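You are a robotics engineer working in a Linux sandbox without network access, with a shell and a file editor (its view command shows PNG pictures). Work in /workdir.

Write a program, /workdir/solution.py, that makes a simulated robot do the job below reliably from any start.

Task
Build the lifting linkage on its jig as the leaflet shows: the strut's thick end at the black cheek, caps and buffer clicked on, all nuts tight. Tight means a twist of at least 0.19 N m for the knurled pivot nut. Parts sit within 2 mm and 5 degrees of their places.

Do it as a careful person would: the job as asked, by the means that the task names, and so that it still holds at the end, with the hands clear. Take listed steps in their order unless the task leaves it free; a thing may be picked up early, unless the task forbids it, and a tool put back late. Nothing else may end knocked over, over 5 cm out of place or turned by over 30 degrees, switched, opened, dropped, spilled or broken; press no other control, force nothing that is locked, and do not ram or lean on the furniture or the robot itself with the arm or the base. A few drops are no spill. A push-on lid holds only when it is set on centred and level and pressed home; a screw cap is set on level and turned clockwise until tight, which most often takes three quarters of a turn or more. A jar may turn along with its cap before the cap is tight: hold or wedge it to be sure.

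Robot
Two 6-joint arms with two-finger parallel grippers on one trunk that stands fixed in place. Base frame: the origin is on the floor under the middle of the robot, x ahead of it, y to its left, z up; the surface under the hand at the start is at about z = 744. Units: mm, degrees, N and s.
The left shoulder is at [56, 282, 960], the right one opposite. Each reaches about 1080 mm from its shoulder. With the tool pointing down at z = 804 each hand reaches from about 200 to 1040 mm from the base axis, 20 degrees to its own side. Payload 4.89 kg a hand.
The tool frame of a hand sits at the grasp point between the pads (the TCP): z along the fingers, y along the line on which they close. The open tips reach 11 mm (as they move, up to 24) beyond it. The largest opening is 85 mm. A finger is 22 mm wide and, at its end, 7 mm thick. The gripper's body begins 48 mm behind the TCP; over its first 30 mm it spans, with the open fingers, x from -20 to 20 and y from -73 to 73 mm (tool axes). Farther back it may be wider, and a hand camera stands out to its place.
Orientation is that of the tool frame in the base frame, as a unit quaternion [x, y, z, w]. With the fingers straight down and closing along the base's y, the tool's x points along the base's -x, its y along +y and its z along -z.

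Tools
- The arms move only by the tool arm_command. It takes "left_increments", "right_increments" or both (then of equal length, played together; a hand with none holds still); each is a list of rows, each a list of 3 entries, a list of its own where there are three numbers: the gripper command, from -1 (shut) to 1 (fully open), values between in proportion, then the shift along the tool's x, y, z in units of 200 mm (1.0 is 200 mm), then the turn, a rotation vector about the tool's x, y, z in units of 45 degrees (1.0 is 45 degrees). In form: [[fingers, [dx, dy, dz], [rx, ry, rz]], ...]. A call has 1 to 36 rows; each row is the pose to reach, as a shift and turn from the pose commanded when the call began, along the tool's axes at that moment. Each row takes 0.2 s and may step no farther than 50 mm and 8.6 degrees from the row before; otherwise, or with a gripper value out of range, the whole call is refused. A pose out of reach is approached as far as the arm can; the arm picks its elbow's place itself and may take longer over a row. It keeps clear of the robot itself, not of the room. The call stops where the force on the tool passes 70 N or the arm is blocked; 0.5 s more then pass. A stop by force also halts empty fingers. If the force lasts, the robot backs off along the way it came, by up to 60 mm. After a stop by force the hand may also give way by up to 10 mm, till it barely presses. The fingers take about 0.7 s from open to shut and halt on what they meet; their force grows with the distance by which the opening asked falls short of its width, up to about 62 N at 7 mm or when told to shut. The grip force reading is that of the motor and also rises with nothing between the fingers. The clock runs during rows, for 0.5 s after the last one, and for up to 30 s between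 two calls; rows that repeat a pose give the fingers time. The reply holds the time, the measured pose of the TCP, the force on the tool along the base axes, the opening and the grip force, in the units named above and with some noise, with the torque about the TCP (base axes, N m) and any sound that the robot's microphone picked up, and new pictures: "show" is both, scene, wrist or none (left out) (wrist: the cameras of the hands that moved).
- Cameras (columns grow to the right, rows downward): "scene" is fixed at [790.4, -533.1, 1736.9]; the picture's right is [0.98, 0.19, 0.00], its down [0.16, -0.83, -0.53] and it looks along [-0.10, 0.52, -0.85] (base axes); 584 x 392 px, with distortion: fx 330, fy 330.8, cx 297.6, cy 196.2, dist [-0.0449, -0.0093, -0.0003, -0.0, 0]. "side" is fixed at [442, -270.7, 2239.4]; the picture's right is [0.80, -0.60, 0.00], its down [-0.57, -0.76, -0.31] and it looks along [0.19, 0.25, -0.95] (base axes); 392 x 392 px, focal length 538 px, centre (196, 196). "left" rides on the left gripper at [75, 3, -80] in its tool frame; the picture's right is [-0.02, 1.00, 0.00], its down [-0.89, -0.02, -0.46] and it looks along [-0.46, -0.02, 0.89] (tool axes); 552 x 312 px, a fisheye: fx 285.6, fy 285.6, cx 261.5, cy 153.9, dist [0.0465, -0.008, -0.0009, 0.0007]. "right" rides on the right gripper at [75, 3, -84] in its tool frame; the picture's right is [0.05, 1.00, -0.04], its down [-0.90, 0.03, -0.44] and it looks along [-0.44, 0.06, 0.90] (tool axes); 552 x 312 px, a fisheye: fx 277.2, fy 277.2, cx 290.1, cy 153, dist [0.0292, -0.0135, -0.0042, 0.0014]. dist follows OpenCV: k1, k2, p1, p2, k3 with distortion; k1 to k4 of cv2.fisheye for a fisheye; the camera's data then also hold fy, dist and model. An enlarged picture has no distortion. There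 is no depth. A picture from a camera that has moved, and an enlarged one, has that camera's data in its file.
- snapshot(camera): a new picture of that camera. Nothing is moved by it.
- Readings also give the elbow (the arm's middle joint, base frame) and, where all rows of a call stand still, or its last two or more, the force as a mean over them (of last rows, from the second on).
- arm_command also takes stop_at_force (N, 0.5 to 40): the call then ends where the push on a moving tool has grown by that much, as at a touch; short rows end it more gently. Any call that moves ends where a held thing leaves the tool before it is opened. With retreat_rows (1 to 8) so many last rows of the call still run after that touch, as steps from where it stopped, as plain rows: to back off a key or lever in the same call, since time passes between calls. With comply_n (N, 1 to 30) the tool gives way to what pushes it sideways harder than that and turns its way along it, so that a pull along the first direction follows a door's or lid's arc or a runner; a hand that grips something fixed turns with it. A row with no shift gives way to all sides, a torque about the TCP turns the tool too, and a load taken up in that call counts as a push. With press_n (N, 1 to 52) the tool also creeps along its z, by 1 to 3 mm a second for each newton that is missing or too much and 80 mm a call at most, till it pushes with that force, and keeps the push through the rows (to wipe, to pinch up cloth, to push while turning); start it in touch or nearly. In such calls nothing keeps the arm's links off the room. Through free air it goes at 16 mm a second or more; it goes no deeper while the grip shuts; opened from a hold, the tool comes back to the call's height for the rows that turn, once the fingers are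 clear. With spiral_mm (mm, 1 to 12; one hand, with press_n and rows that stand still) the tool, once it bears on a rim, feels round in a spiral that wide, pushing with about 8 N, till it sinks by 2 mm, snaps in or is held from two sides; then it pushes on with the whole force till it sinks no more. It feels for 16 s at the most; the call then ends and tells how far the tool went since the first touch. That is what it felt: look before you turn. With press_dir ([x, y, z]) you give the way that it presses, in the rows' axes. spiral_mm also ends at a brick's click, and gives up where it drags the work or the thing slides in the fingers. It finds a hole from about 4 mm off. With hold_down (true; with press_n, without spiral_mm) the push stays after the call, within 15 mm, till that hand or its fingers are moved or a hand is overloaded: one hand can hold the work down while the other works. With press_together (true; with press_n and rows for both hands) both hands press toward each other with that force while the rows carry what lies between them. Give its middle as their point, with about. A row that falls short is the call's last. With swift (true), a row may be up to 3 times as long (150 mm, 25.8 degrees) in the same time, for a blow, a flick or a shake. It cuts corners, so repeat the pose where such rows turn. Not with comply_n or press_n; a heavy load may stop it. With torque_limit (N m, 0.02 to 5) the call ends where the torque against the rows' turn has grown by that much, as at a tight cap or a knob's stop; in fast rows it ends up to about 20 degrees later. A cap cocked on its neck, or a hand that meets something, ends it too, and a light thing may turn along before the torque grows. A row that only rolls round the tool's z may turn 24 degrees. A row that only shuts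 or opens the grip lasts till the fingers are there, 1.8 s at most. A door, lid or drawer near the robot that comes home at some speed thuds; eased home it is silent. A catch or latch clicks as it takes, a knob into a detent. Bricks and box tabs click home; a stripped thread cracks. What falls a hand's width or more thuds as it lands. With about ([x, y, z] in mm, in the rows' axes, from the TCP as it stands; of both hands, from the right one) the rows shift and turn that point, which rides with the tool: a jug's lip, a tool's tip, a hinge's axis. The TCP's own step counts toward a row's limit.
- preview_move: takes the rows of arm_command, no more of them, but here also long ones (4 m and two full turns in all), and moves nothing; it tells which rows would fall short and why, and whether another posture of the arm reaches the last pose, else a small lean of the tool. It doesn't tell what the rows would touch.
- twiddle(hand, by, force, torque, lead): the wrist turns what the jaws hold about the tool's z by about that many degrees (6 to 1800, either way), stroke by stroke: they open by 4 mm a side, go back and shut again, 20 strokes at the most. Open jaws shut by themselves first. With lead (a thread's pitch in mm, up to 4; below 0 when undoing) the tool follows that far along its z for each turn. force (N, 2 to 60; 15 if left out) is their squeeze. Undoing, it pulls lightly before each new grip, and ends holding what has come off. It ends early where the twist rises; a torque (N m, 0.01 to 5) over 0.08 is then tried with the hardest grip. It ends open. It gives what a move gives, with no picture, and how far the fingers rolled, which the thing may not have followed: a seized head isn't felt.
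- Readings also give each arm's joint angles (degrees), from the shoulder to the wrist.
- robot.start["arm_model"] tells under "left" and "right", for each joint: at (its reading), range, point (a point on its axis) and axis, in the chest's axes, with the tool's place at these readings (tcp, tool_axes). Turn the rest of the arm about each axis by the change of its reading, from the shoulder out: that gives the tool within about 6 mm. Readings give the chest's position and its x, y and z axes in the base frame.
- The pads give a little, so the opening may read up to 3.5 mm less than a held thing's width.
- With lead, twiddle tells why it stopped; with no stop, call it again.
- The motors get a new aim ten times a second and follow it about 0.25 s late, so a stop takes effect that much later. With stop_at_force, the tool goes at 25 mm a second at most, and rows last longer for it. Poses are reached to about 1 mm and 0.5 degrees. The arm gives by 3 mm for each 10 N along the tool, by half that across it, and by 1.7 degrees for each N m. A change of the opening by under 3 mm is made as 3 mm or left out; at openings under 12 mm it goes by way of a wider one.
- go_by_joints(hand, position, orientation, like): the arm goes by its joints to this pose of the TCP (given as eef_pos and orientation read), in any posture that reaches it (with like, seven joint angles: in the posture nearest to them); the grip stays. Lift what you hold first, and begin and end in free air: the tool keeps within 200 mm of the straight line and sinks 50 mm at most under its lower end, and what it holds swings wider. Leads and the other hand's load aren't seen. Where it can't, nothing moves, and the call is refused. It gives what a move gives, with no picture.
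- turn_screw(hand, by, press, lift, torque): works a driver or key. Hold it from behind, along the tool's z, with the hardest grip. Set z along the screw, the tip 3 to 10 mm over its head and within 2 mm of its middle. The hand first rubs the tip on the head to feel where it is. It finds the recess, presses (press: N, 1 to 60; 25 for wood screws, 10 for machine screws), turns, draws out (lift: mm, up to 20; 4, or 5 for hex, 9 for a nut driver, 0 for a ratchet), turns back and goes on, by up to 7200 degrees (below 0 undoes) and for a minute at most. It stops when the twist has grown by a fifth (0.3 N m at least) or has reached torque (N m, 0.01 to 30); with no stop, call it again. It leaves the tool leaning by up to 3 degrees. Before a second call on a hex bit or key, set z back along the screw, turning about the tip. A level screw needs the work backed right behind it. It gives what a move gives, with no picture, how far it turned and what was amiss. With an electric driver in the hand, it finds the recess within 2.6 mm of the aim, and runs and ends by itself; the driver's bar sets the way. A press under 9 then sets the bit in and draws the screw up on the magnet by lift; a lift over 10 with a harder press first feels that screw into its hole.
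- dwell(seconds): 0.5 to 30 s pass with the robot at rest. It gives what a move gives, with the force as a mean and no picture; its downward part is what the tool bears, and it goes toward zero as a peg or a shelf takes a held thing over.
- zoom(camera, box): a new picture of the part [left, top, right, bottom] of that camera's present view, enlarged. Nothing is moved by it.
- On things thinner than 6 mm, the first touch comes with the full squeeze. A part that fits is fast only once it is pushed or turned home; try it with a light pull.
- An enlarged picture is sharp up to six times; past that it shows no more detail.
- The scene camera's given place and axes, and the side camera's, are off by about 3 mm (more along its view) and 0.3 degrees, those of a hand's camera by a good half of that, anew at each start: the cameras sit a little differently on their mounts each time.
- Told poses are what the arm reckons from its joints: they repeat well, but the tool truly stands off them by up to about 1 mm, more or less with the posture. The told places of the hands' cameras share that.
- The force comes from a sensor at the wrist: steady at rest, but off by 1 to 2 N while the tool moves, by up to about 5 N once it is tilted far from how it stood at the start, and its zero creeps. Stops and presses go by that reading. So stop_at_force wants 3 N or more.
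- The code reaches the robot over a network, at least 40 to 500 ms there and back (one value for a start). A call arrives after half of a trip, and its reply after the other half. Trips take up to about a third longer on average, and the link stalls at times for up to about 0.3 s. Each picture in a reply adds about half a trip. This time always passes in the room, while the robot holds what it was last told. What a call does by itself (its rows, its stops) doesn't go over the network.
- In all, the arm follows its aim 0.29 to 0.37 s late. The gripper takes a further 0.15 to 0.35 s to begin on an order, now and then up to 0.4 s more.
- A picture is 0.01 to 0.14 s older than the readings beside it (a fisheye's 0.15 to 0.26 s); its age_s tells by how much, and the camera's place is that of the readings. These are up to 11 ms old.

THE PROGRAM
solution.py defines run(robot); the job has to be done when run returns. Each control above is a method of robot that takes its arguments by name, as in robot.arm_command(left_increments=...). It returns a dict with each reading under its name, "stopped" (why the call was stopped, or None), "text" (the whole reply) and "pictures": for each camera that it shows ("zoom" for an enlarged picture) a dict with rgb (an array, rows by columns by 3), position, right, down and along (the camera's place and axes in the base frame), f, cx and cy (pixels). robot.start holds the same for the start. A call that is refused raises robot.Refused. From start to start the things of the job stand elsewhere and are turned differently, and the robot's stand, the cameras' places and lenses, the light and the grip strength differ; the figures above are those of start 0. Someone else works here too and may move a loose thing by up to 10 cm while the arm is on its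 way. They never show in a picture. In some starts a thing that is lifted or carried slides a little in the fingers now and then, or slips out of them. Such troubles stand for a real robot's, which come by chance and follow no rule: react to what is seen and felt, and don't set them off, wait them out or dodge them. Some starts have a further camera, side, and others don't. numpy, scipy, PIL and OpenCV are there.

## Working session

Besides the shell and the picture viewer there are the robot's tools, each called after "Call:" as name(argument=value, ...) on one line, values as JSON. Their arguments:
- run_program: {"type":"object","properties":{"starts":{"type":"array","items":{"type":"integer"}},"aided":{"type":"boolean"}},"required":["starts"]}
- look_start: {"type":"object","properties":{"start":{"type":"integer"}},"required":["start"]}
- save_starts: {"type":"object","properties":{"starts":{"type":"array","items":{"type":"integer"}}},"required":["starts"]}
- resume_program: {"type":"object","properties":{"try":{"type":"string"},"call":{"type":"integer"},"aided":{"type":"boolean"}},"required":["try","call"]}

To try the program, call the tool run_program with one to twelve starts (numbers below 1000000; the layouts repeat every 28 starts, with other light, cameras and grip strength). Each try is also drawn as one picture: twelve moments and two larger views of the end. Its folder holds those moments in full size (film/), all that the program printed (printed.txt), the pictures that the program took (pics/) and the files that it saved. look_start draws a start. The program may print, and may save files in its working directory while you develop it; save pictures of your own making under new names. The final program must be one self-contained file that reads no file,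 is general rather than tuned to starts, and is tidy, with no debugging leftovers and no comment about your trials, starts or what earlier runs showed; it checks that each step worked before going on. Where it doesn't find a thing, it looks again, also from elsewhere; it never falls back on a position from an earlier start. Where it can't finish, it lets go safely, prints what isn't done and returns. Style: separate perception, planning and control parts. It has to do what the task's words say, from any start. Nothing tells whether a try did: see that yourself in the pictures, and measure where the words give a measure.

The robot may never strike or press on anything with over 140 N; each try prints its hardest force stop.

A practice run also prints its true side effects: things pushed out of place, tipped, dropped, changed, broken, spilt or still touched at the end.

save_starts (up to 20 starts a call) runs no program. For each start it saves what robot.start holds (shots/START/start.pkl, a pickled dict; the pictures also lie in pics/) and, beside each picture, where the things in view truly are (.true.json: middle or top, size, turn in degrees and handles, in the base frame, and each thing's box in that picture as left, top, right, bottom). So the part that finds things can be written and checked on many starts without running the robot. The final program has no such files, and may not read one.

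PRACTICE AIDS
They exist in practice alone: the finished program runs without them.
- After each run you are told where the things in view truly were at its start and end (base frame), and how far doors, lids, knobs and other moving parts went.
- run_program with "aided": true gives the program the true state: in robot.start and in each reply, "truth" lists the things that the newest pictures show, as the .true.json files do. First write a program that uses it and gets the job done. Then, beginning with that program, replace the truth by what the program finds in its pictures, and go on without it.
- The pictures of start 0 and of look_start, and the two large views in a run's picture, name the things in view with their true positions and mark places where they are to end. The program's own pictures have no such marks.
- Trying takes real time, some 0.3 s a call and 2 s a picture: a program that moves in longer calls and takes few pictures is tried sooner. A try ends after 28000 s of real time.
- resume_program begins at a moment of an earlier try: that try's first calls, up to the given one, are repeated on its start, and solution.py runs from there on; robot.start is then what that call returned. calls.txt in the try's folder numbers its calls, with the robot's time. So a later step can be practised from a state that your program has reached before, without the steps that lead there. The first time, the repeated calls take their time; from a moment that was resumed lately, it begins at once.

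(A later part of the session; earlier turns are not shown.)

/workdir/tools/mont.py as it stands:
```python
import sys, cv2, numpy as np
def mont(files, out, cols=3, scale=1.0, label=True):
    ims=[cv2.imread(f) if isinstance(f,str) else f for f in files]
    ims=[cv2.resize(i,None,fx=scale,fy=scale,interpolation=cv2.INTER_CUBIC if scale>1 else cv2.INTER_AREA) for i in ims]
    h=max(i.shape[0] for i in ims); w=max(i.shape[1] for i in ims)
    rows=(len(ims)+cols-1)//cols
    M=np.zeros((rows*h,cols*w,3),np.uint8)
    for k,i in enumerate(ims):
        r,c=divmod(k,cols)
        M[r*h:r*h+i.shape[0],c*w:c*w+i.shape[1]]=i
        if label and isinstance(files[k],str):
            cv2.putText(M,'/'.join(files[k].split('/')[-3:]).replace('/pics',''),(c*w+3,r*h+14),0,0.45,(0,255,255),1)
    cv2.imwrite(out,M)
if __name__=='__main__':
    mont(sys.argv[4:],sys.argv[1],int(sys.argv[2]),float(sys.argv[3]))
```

View /workdir/view/a.png

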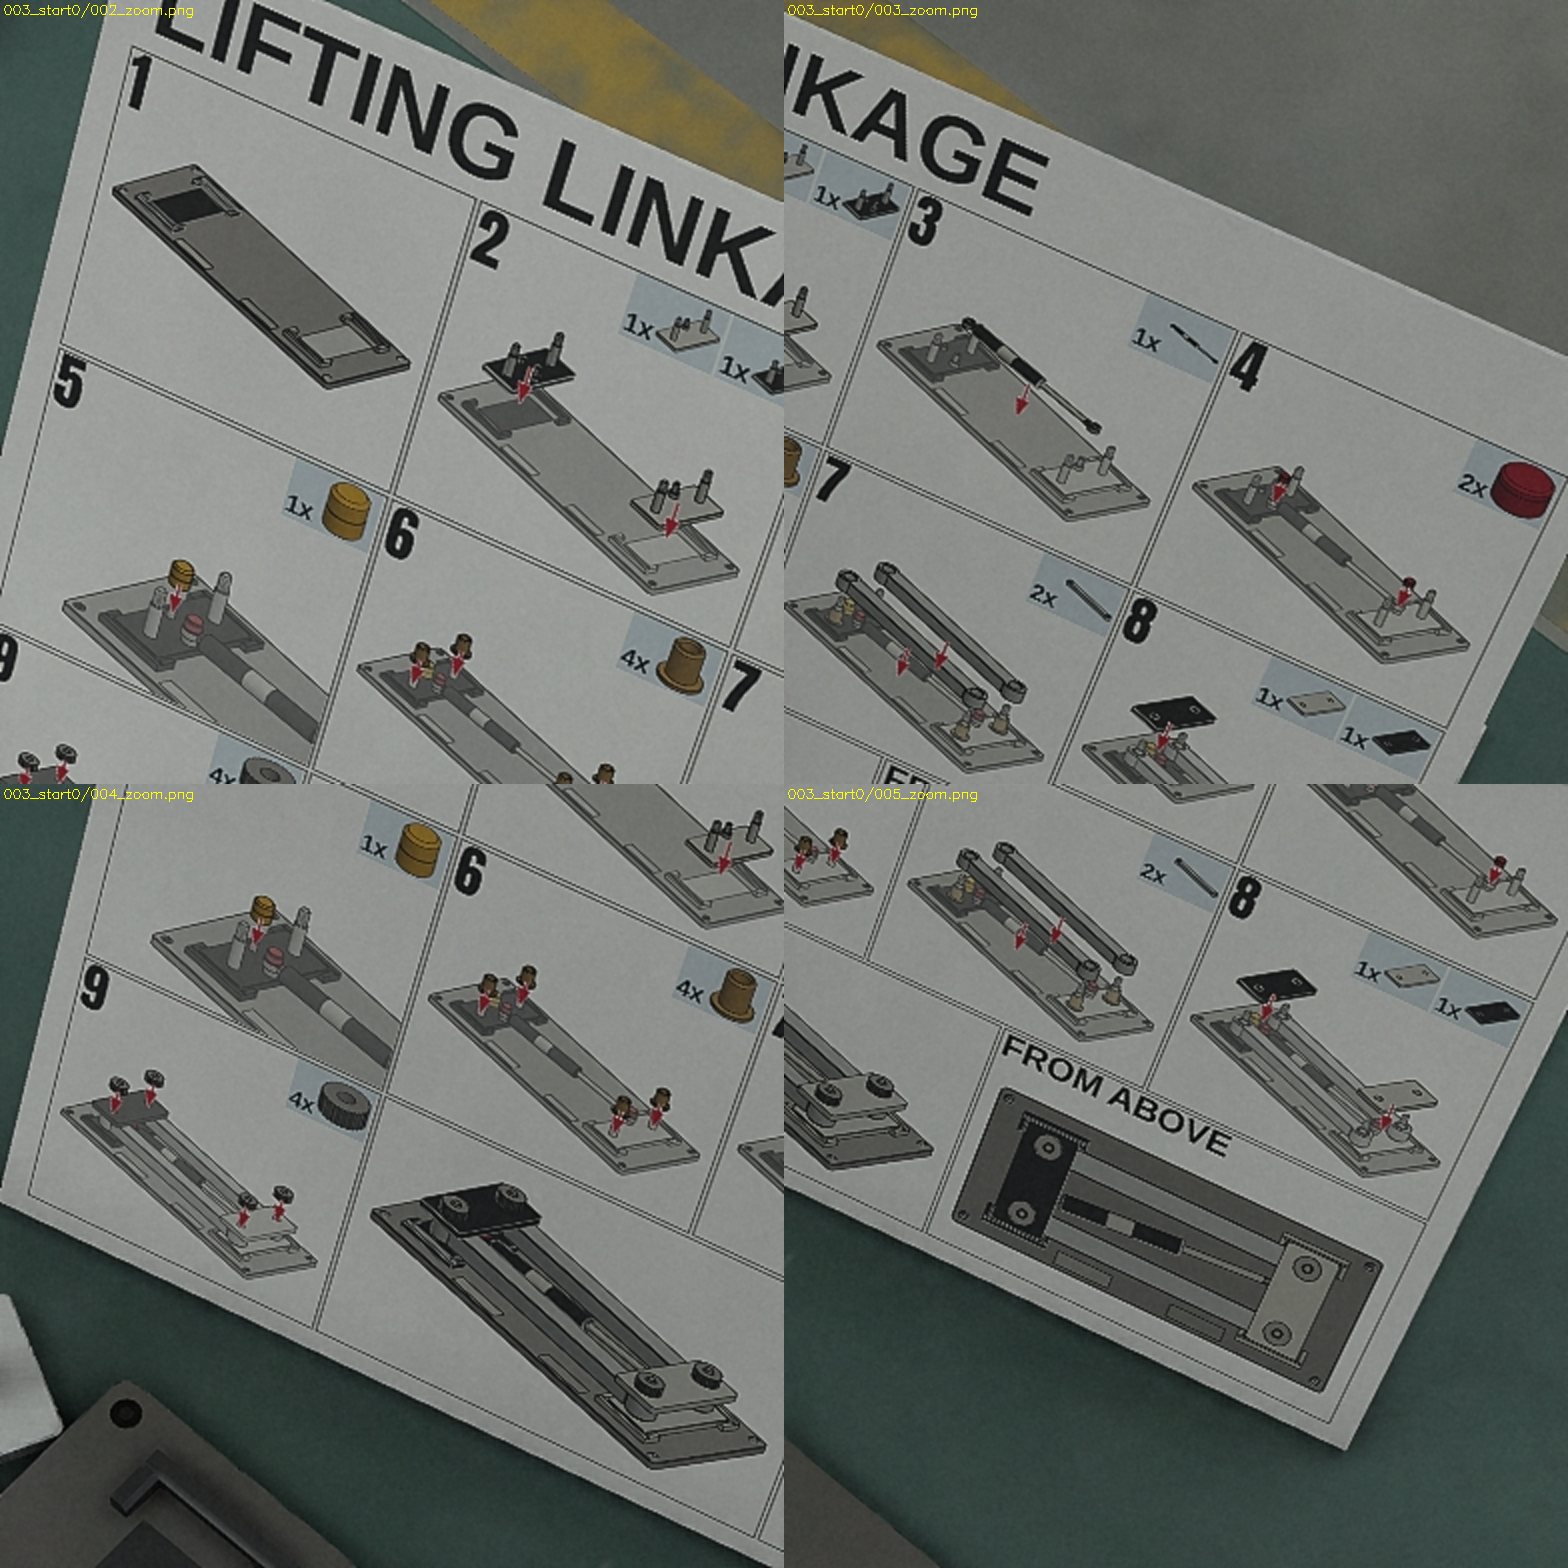

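View /workdir/view/b.png

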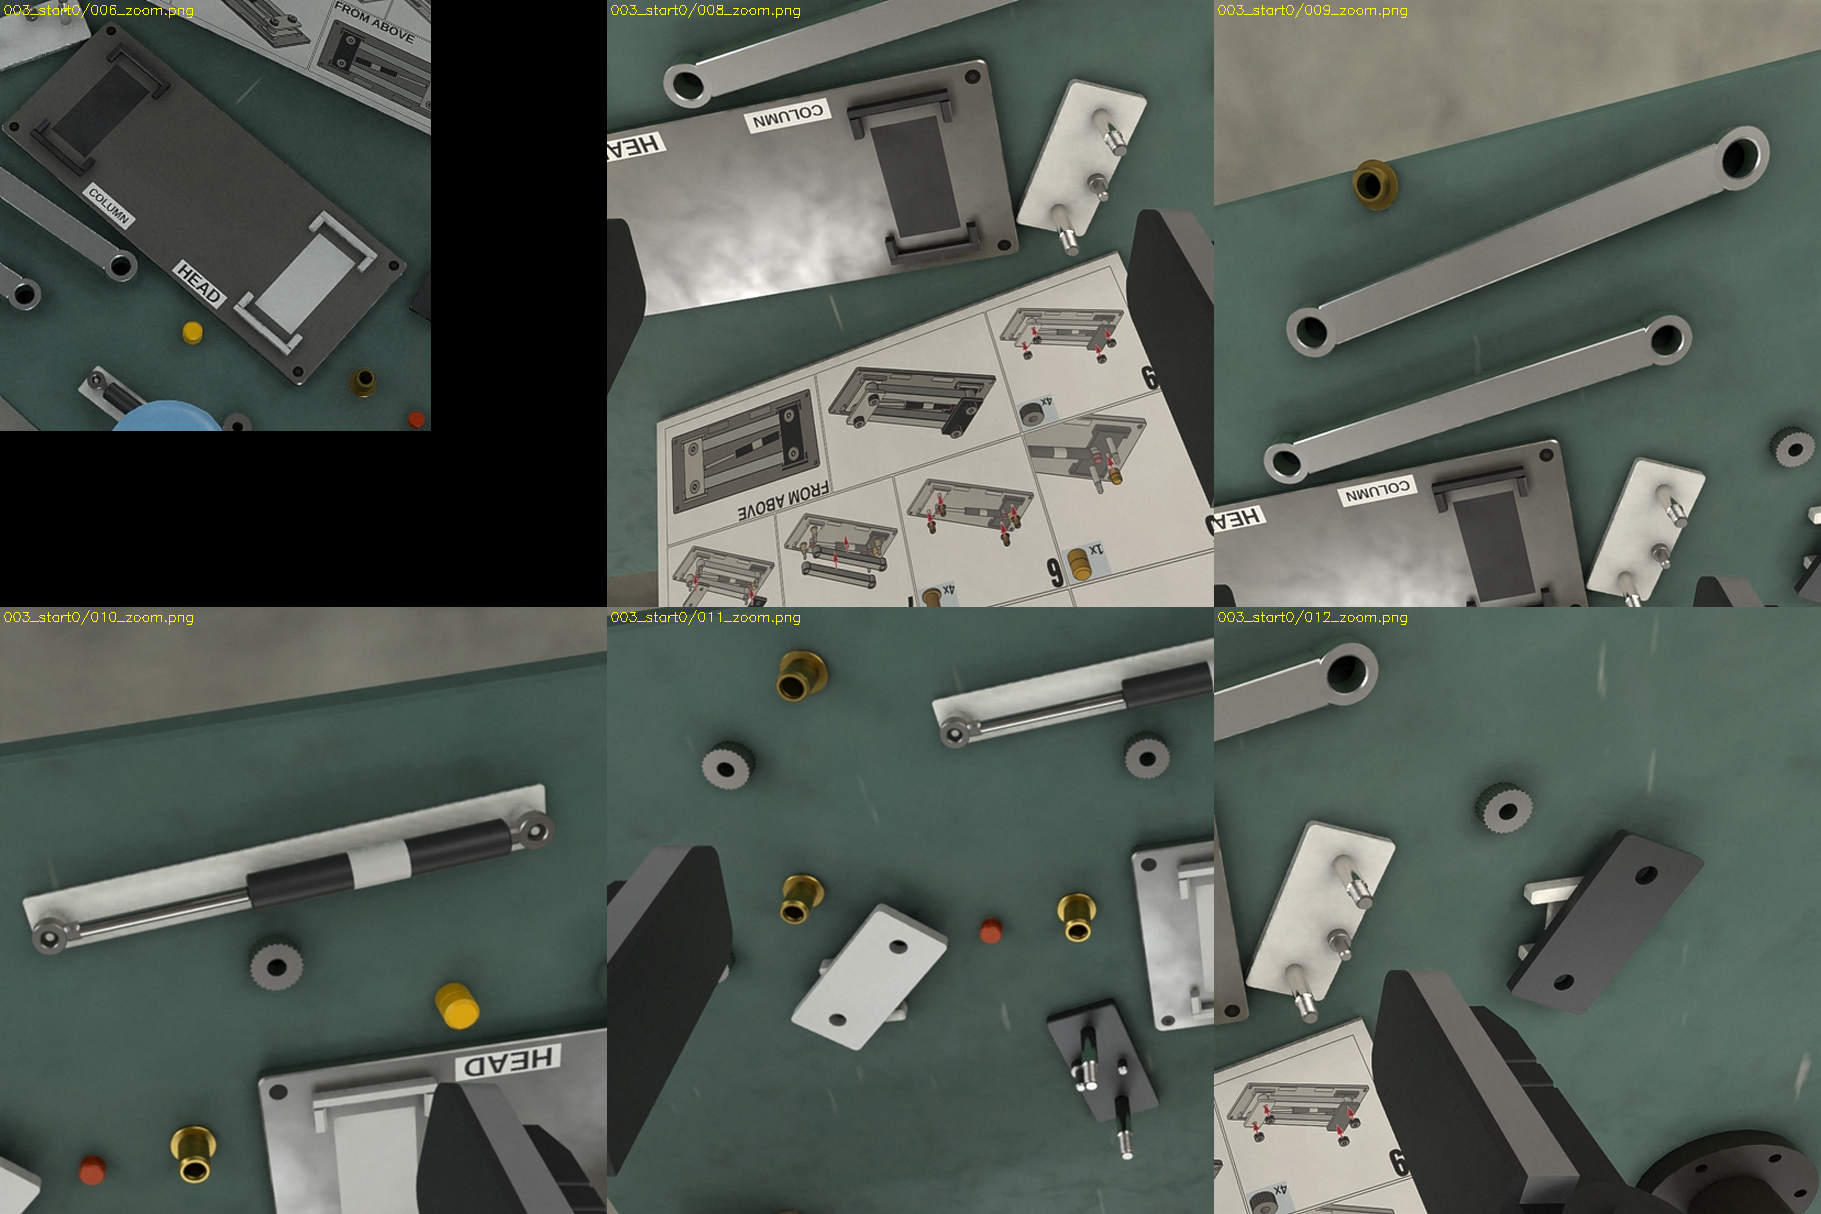

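View /workdir/view/c.png

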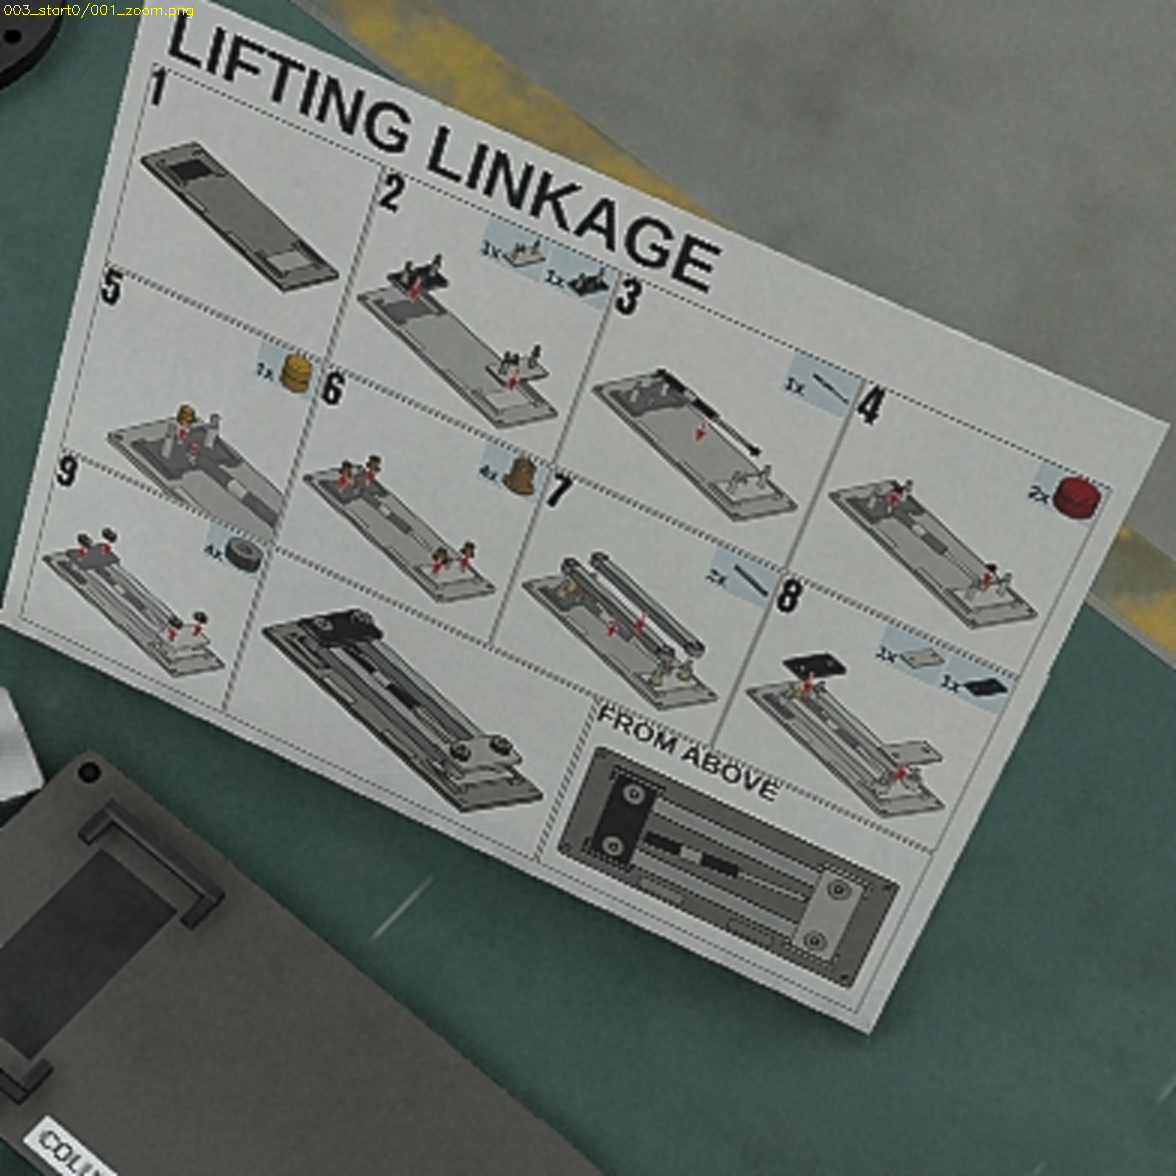

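```bash
cd /workdir; python3 tools/mont.py view/a.png 3 1.05 $(for i in 1 2 3 4 5 6 7 8 9 10 11 12; do echo shots/$i/pics/000_scene.png; done); python3 tools/mont.py view/b.png 4 1.2 $(for i in 1 2 3 4 5 6 7 8 9 10 11 12; do echo shots/$i/pics/000_side.png; done)
python3 - <<'EOF'
import pickle, json, numpy as np
for s in range(20):
    d=pickle.load(open(f'shots/{s}/start.pkl','rb'))
    print(s, d['left_eef_pos'], d['right_eef_pos'], d['left_orientation'], d['chest position'])
    for c in ('scene','side'):
        p=d['pictures'].get(c)
        if p: print('   ',c,p['position'],p['along'],p['f'],p['rgb'].shape)
EOF
```

```text
0 [580.8, 268.5, 1081.1] [540.9, -148.0, 1083.7] [0.001, 1.0, 0.0, 0.0] [-0.2, -0.1, 959.9]
    scene [ 790.4 -533.1 1736.9] [-0.101   0.5218 -0.8471] 330.0 (392, 584, 3)
    side [ 442.  -270.7 2239.4] [ 0.1851  0.2493 -0.9506] 538.5 (392, 392, 3)
1 [663.8, 447.1, 1028.6] [619.4, -245.2, 1022.4] [0.001, 1.0, 0.0, 0.0] [0.1, -0.1, 959.9]
    scene [ 100.7  718.2 1457.9] [ 0.4729 -0.514  -0.7156] 502.8 (392, 584, 3)
    side [ 361.2   38.9 1866.3] [ 0.1848  0.0793 -0.9796] 351.5 (392, 392, 3)
2 [543.1, 140.4, 1079.2] [592.8, -378.3, 1065.9] [0.0, 1.0, 0.0, 0.0] [-0.1, -0.0, 960.1]
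    scene [1238.6    5.2 1727.4] [-0.5936 -0.0083 -0.8047] 451.2 (392, 584, 3)
    side [ 207.7 -104.7 1884. ] [ 0.3373  0.0406 -0.9405] 388.8 (392, 392, 3)
3 [555.4, 75.5, 1067.7] [590.0, -531.9, 1019.9] [0.001, 1.0, -0.001, 0.001] [0.0, 0.0, 960.0]
    scene [ 211.2  625.4 1493.6] [ 0.483  -0.5489 -0.6822] 484.9 (392, 584, 3)
    side [ 493.3  -26.5 1915.4] [ 0.1718 -0.0474 -0.984 ] 360.9 (392, 392, 3)
4 [548.1, 114.0, 984.9] [493.3, -340.7, 1079.4] [0.0, 1.0, 0.0, -0.001] [-0.1, -0.1, 960.0]
    scene [1082.4 -558.7 1606.2] [-0.4453  0.4941 -0.7468] 426.7 (392, 584, 3)
    side [ 234.5   42.7 2213.9] [ 0.2695 -0.0465 -0.9619] 472.1 (392, 392, 3)
5 [644.2, 58.7, 982.7] [526.8, -468.7, 1051.1] [0.0, 1.0, 0.0, 0.0] [0.0, -0.1, 960.2]
    scene [ 581.9 -871.7 1531.1] [ 0.0887  0.701  -0.7077] 327.8 (392, 584, 3)
    side [ 256.7  -65.4 2239. ] [ 0.2657 -0.0028 -0.964 ] 477.2 (392, 392, 3)
6 [608.4, 110.9, 1071.9] [459.8, -410.2, 1006.8] [0.0, 1.0, 0.0, 0.001] [-0.0, 0.1, 959.8]
    scene [ 453.2 1025.5 1605.3] [ 0.1986 -0.7958 -0.5721] 517.9 (392, 584, 3)
    side [ 549.5   77.  1881.6] [ 0.1808 -0.1956 -0.9639] 364.4 (392, 392, 3)
7 [558.7, 46.2, 1083.1] [527.5, -339.9, 1073.0] [0.0, 1.0, 0.0, 0.0] [-0.1, 0.0, 959.9]
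    scene [ 467.1  810.9 1428.8] [ 0.2849 -0.7759 -0.5629] 420.6 (392, 584, 3)
    side [ 504.  -408.6 1893.1] [ 0.268   0.2616 -0.9272] 432.0 (392, 392, 3)
8 [556.8, 61.7, 1052.8] [556.4, -449.3, 1073.3] [0.001, 1.0, 0.0, 0.0] [-0.0, -0.1, 960.1]
    scene [ 316.  -234.3 1832.4] [ 0.3002  0.1981 -0.9331] 361.1 (392, 584, 3)
    side [1189.2  -88.2 2155.4] [-0.3761  0.005  -0.9266] 467.8 (392, 392, 3)
9 [547.4, 120.0, 1036.9] [577.7, -392.6, 984.3] [0.0, 1.0, 0.0, 0.0] [0.1, 0.1, 959.9]
    scene [1480.4 -393.5 1424. ] [-0.7879  0.2675 -0.5546] 443.4 (392, 584, 3)
    side [ 489.3 -261.9 1873.3] [ 0.1826  0.149  -0.9718] 408.5 (392, 392, 3)
10 [606.5, 384.6, 991.7] [556.3, -71.3, 1012.6] [-0.001, 1.0, 0.0, 0.0] [0.1, 0.1, 960.3]
    scene [ 634.7 -889.4 1720.3] [ 0.0568  0.7641 -0.6426] 503.1 (392, 584, 3)
    side [1030.2  190.7 1855.3] [-0.2864  0.0277 -0.9577] 352.4 (392, 392, 3)
11 [503.8, 426.0, 1008.1] [549.7, -107.2, 1020.3] [0.001, 1.0, -0.001, 0.0] [0.0, -0.1, 959.9]
    scene [1354.5  523.1 1451.9] [-0.7191 -0.3502 -0.6002] 415.4 (392, 584, 3)
    side [ 290.1   51.7 2217.6] [ 0.2298  0.0675 -0.9709] 439.3 (392, 392, 3)
12 [598.4, 207.3, 1050.0] [537.7, -364.4, 1022.9] [0.0, 1.0, 0.0, 0.0] [0.0, 0.2, 960.0]
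    scene [1173.8 -406.9 1670.6] [-0.5182  0.3133 -0.7958] 461.4 (392, 584, 3)
    side [ 395.4  -84.6 1926.3] [ 0.1506  0.108  -0.9827] 323.9 (392, 392, 3)
13 [586.3, 128.3, 1021.9] [538.4, -378.0, 1007.6] [0.0, 1.0, 0.0, 0.0] [0.2, -0.1, 960.1]
    scene [1472.1 -279.8 1473.7] [-0.7977  0.1031 -0.5941] 459.8 (392, 584, 3)
    side [ 528.7  183.5 1883.1] [ 0.0821 -0.3091 -0.9475] 383.4 (392, 392, 3)
14 [636.3, 300.0, 1053.9] [565.5, -180.5, 1036.4] [0.0, 1.0, 0.0, 0.0] [0.0, -0.1, 960.0]
    scene [1340.7  483.9 1558.4] [-0.6162 -0.3303 -0.715 ] 447.0 (392, 584, 3)
    side [ 418.3  -28.9 2230.2] [ 0.1861  0.1049 -0.9769] 463.7 (392, 392, 3)
15 [557.7, 48.9, 1078.7] [534.1, -441.3, 1044.0] [0.0, 1.0, 0.001, -0.001] [-0.0, -0.1, 959.9]
    scene [1424.8 -118.1 1510.8] [-0.7333 -0.009  -0.6799] 419.6 (392, 584, 3)
    side [ 528.9  -50.9 1879.7] [ 0.1635 -0.072  -0.9839] 329.2 (392, 392, 3)
16 [693.3, 249.5, 1009.4] [654.2, -254.1, 998.0] [0.0, 1.0, 0.0, 0.0] [-0.0, -0.3, 959.9]
    scene [ 532.5 -889.8 1391.5] [ 0.1856  0.7606 -0.6222] 409.3 (392, 584, 3)
    side [ 864.6  -86.9 2241.8] [-0.1304  0.0556 -0.9899] 479.9 (392, 392, 3)
17 [559.0, 37.5, 1066.0] [475.2, -428.6, 1087.6] [0.0, 1.0, 0.0, 0.0] [-0.0, 0.1, 960.0]
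    scene [ 469.6 -831.1 1545.6] [ 0.1796  0.6596 -0.7298] 329.9 (392, 584, 3)
    side [ 512.5 -164.4 1880.9] [ 0.1161  0.0026 -0.9932] 338.5 (392, 392, 3)
18 [645.3, 46.8, 1015.5] [501.9, -495.9, 987.1] [0.0, 1.0, 0.0, 0.0] [0.0, -0.1, 960.0]
    scene [  452.  -1001.7  1443.3] [ 0.2527  0.7325 -0.6321] 381.1 (392, 584, 3)
    side [ 404.9  289.5 2175.7] [ 0.1775 -0.2794 -0.9436] 436.7 (392, 392, 3)
19 [591.1, 122.3, 1058.9] [522.5, -339.2, 1026.4] [0.0, 1.0, 0.0, 0.0] [0.0, 0.0, 960.2]
    scene [1316.6  142.8 1598.6] [-0.6527 -0.1785 -0.7363] 436.3 (392, 584, 3)
    side [ 397.5 -194.2 1923.7] [ 0.1283  0.1701 -0.977 ] 353.9 (392, 392, 3)
```

View /workdir/view/a.png

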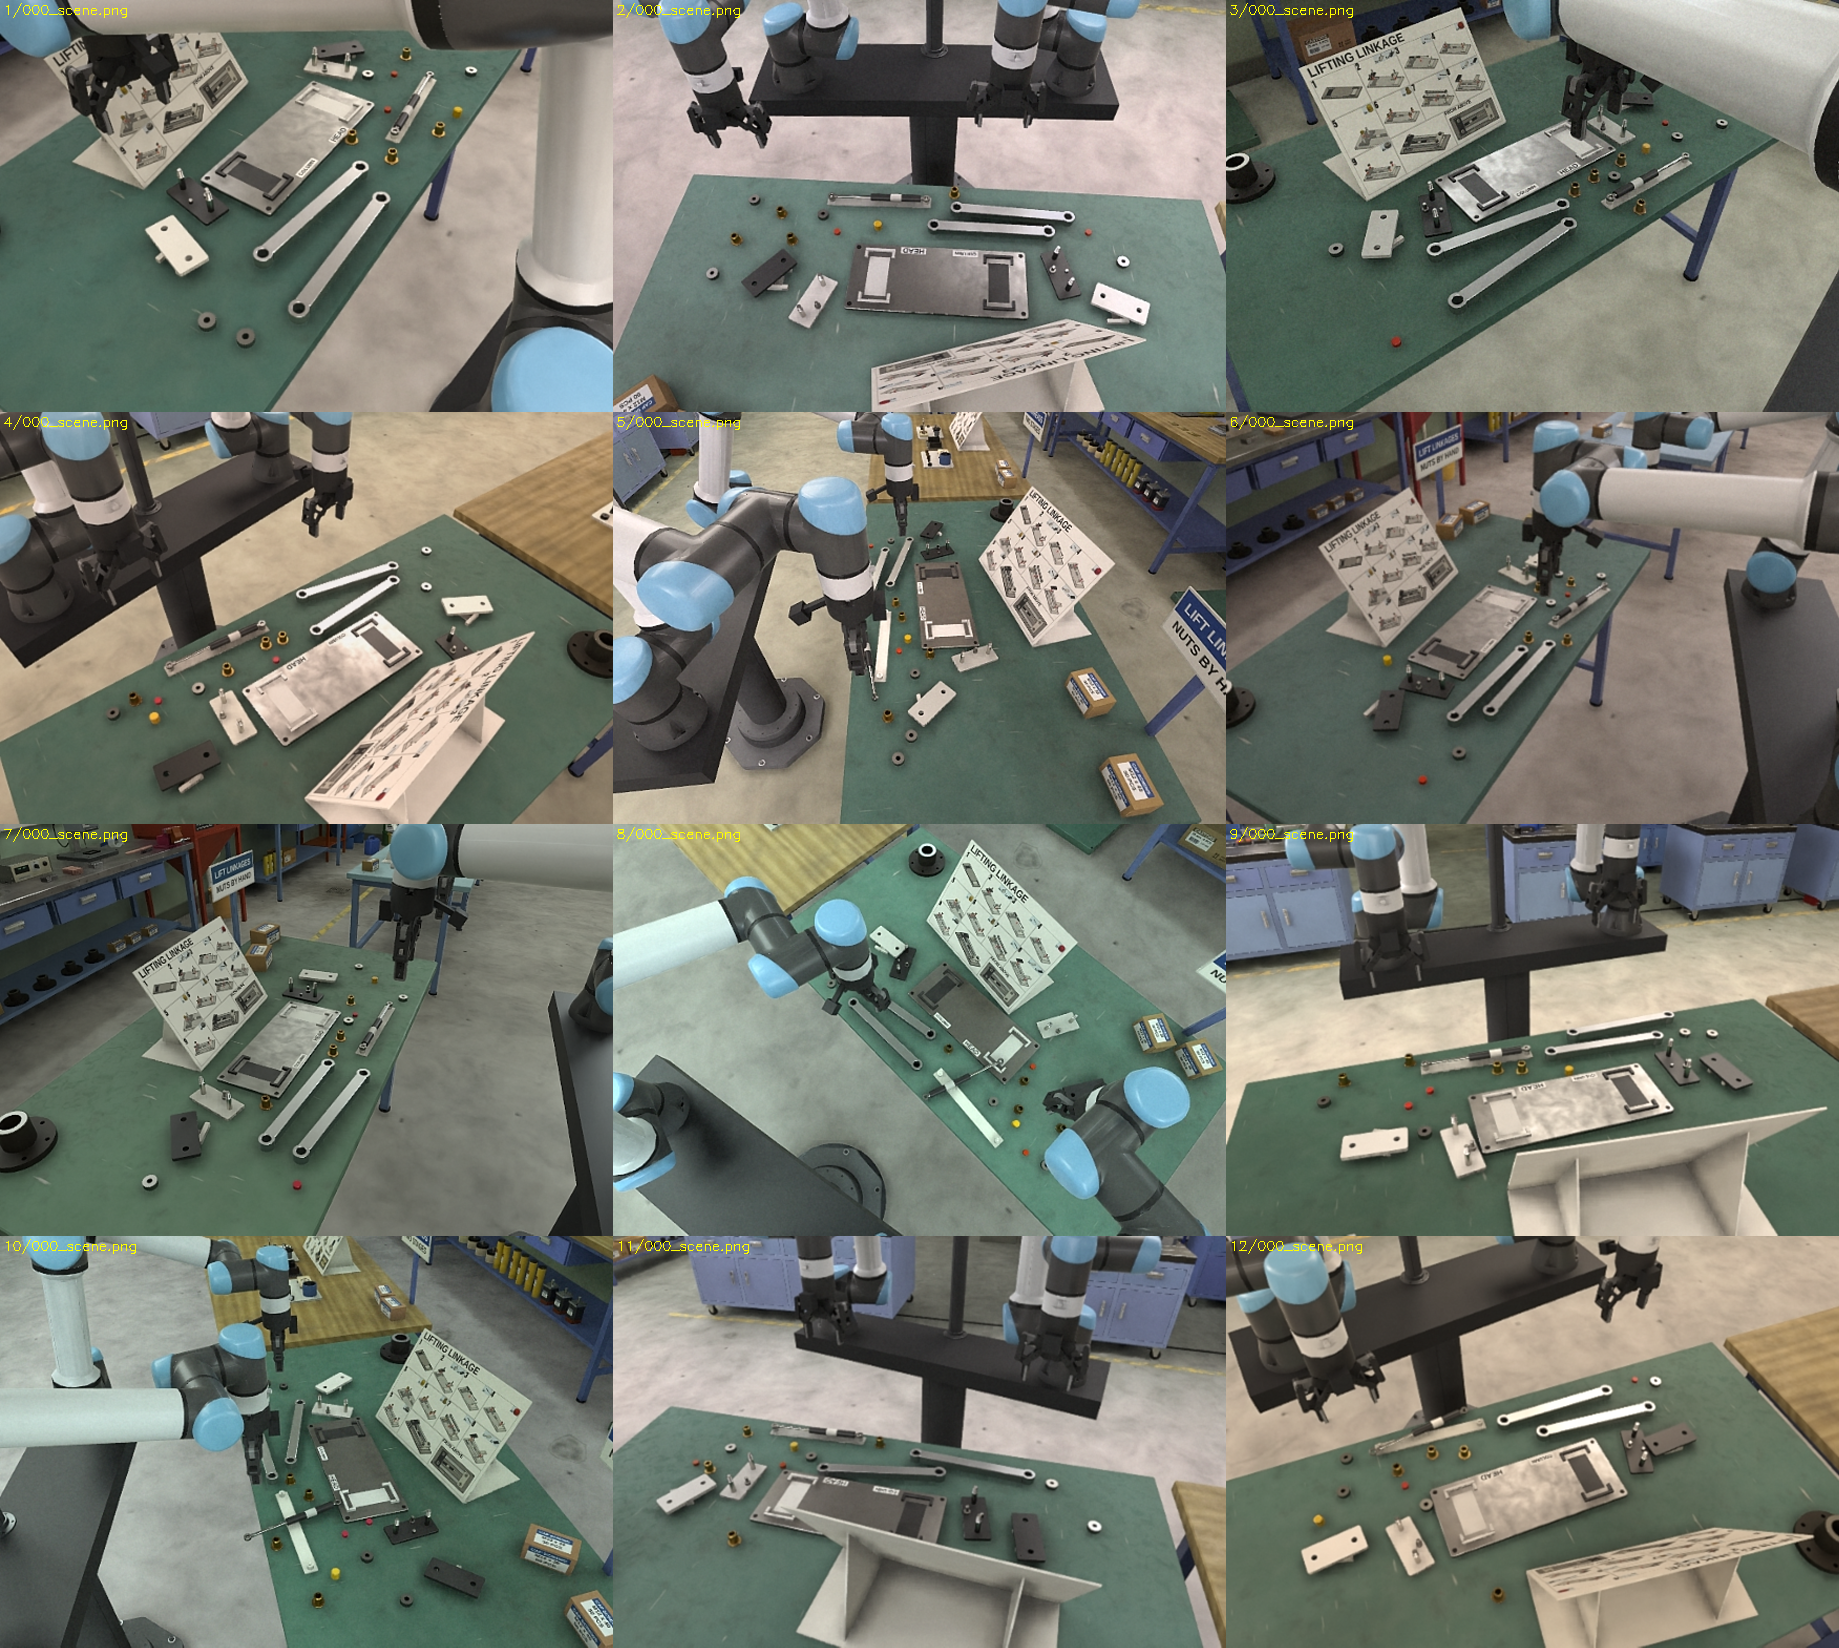

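View /workdir/view/b.png

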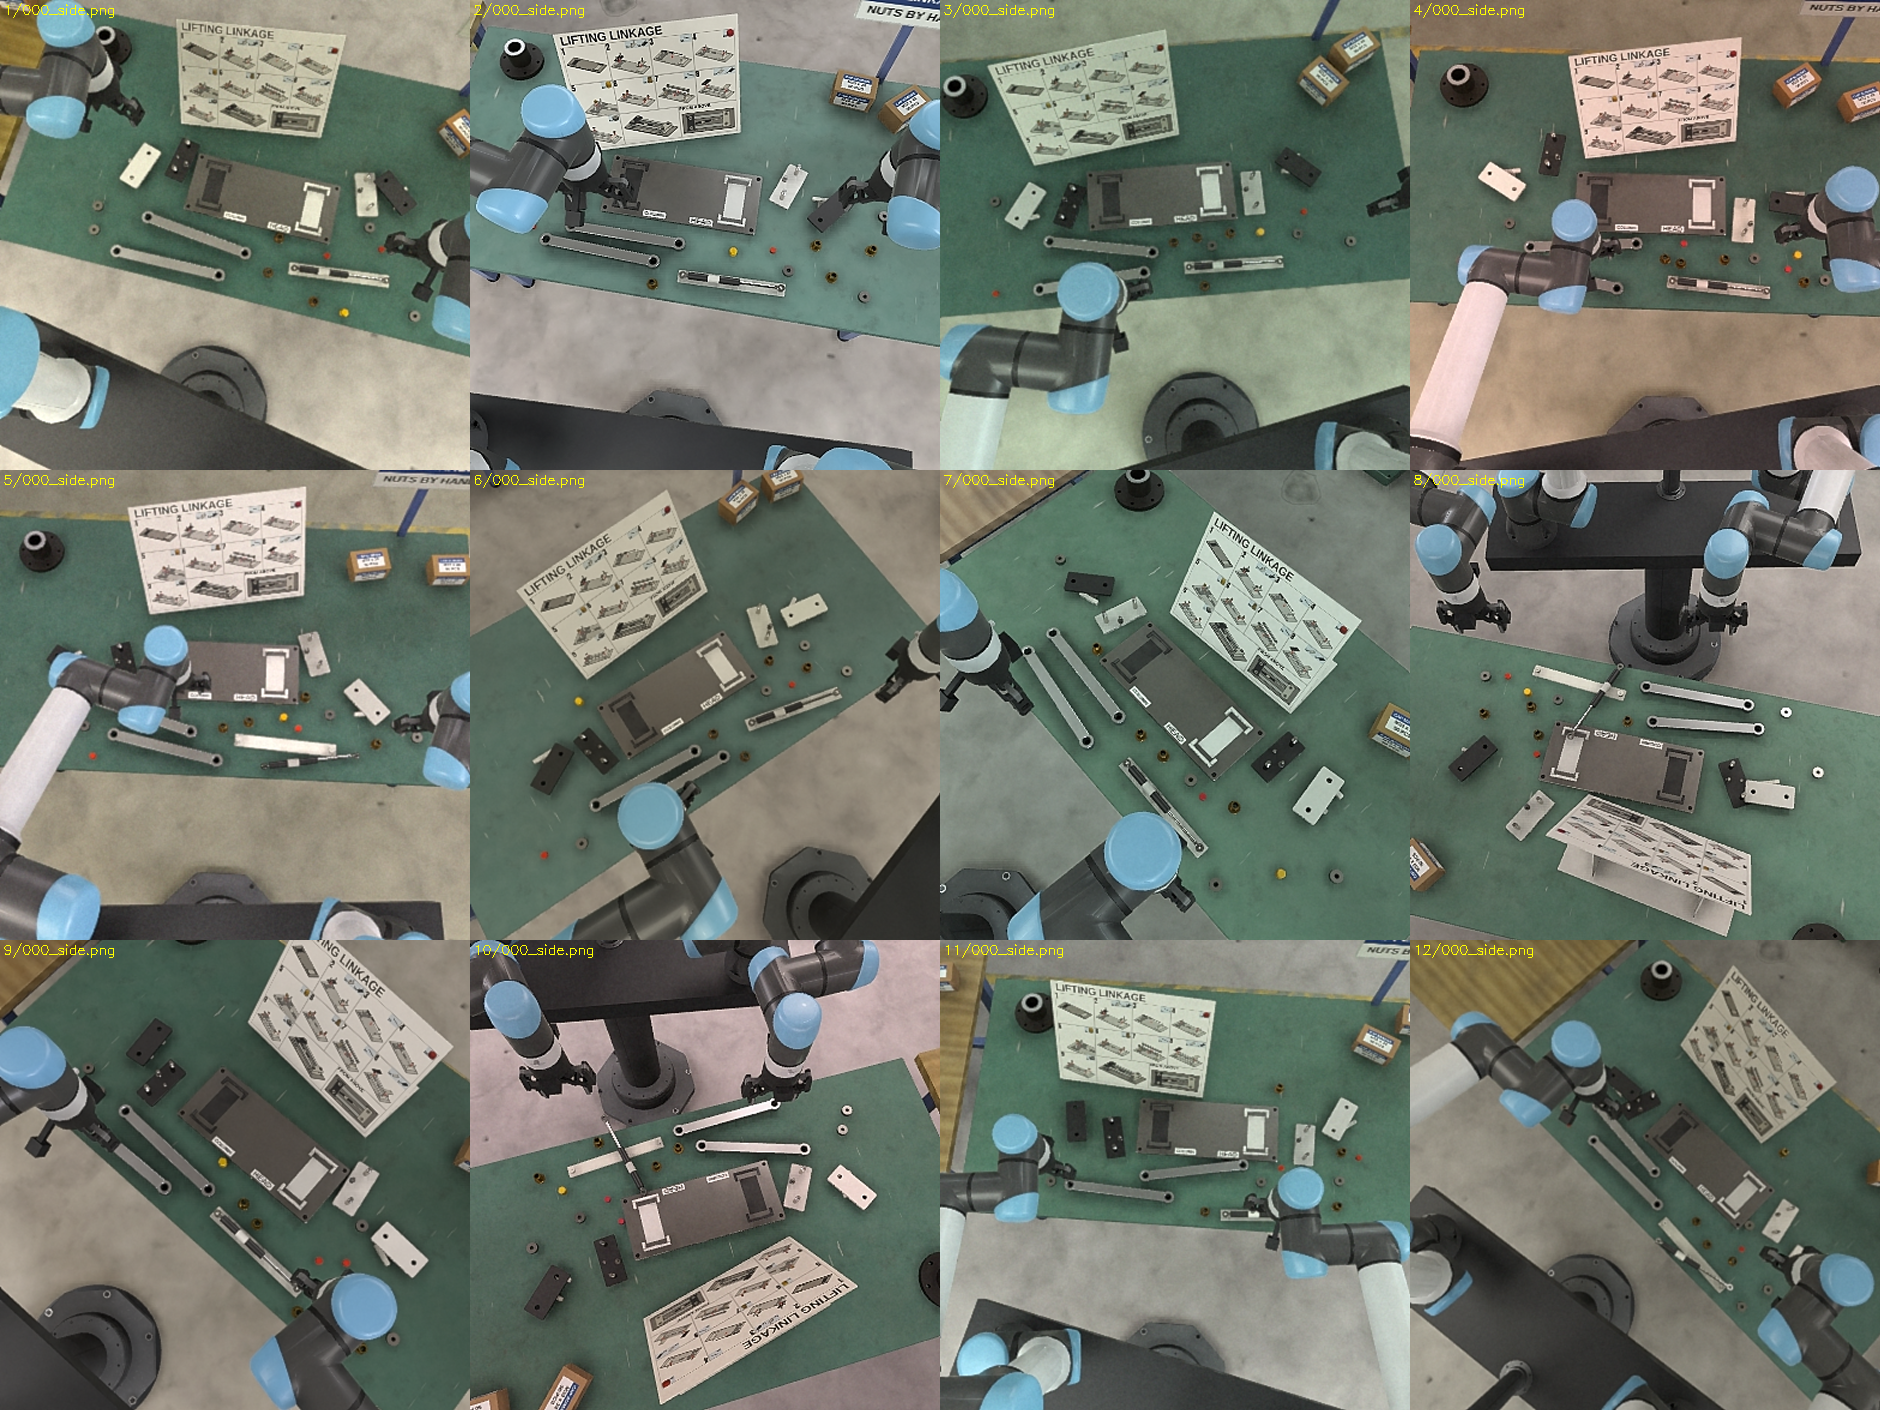

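```bash
cd /workdir; cat > tools/truth.py <<'EOF'
import json, glob
def things(s):
    out={}
    for f in glob.glob(f'/workdir/shots/{s}/pics/*.true.json'):
        for t in json.load(open(f))['things']:
            out[(t['name'],tuple(t['centre']))]=t
    return sorted(out.values(), key=lambda t:t['name'])
EOF
python3 - <<'EOF'
import sys; sys.path.insert(0,'tools')
from truth import things
from collections import Counter, defaultdict
sz=defaultdict(set)
for s in range(20):
    T=things(s)
    print(s,len(T),[ (t['centre'],t['yaw'],t['tilt'],t['foot_top_z']) for t in T if t['name']=='gas strut'], [(t['name'],t['tilt']) for t in T if t['tilt'] and t['name']!='gas strut'], min(t['foot_top_z'][0] for t in T))
    for t in T: sz[t['name']].add(tuple(t['size']))
    xs=[t['centre'][0] for t in T]; ys=[t['centre'][1] for t in T]
    print('      x',min(xs),max(xs),'y',min(ys),max(ys))
for k,v in sz.items(): print(k,v)
print(set(k for s in range(20) for t in things(s) for k in t))
EOF
```

```text
0 16 [([633.0, -73.0, 764.0], -75.0, 0, [755.0, 774.0])] [] 744.0
      x 509.0 965.0 y -332.0 578.0
1 16 [([584.0, -171.0, 755.0], -74.0, 0, [745.0, 764.0])] [] 735.0
      x 430.0 856.0 y -391.0 507.0
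2 16 [([494.0, -136.0, 764.0], -91.0, 0, [754.0, 773.0])] [] 744.0
      x 467.0 781.0 y -483.0 461.0
3 16 [([581.0, -215.0, 758.0], -102.0, 0, [749.0, 768.0])] [] 738.0
      x 546.0 927.0 y -467.0 425.0
4 16 [([474.0, -195.0, 762.0], -106.0, 0, [752.0, 771.0])] [] 742.0
      x 448.0 922.0 y -438.0 461.0
5 16 [([516.0, -264.0, 752.0], -84.0, 50, [739.0, 766.0])] [] 739.0
      x 516.0 816.0 y -550.0 383.0
6 16 [([583.0, -306.0, 767.0], -117.0, 0, [757.0, 776.0])] [] 747.0
      x 544.0 935.0 y -543.0 395.0
7 16 [([646.0, -229.0, 765.0], -95.0, 0, [755.0, 774.0])] [] 745.0
      x 606.0 924.0 y -462.0 431.0
8 16 [([599.0, -222.0, 748.0], -32.0, 2, [733.0, 763.0])] [] 731.0
      x 517.0 907.0 y -541.0 358.0
9 16 [([594.0, -240.0, 756.0], -94.0, 0, [747.0, 766.0])] [] 736.0
      x 545.0 856.0 y -549.0 369.0
10 16 [([624.0, 5.0, 762.0], -156.0, 0, [752.0, 772.0])] [] 748.0
      x 544.0 971.0 y -228.0 642.0
11 16 [([603.0, -131.0, 763.0], -74.0, 0, [754.0, 773.0])] [] 743.0
      x 548.0 984.0 y -342.0 602.0
12 16 [([439.0, -223.0, 753.0], -87.0, 25, [735.0, 771.0])] [] 735.0
      x 421.0 883.0 y -503.0 384.0
13 16 [([473.0, -251.0, 747.0], 75.0, 11, [736.0, 758.0])] [] 736.0
      x 457.0 888.0 y -664.0 270.0
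14 16 [([603.0, -55.0, 754.0], -95.0, 0, [745.0, 764.0])] [] 734.0
      x 445.0 977.0 y -272.0 581.0
15 16 [([552.0, -356.0, 763.0], -94.0, 0, [753.0, 772.0])] [] 743.0
      x 485.0 905.0 y -631.0 277.0
16 16 [([652.0, -195.0, 754.0], -88.0, 0, [744.0, 763.0])] [] 734.0
      x 602.0 970.0 y -518.0 426.0
17 16 [([528.0, -276.0, 760.0], -100.0, 4, [750.0, 771.0])] [] 746.0
      x 463.0 897.0 y -532.0 355.0
18 16 [([624.0, -357.0, 764.0], -103.0, 0, [755.0, 774.0])] [] 744.0
      x 588.0 899.0 y -632.0 310.0
19 16 [([483.0, -262.0, 761.0], -95.0, 0, [751.0, 770.0])] [] 741.0
      x 469.0 819.0 y -569.0 331.0
eye cap {(16.0, 16.0, 10.0)}
flanged bush {(28.0, 28.0, 26.0)}
gas strut {(263.0, 19.0, 19.0)}
knurled pivot nut {(28.0, 28.0, 12.0)}
linkage bar {(313.0, 33.0, 22.0)}
outer column cheek {(56.0, 124.0, 8.0)}
outer head cheek {(56.0, 124.0, 8.0)}
pinned column cheek {(56.0, 124.0, 56.0)}
pinned head cheek {(56.0, 124.0, 56.0)}
{'box', 'centre', 'foot_top_z', 'tilt', 'yaw', 'name', 'size'}
```

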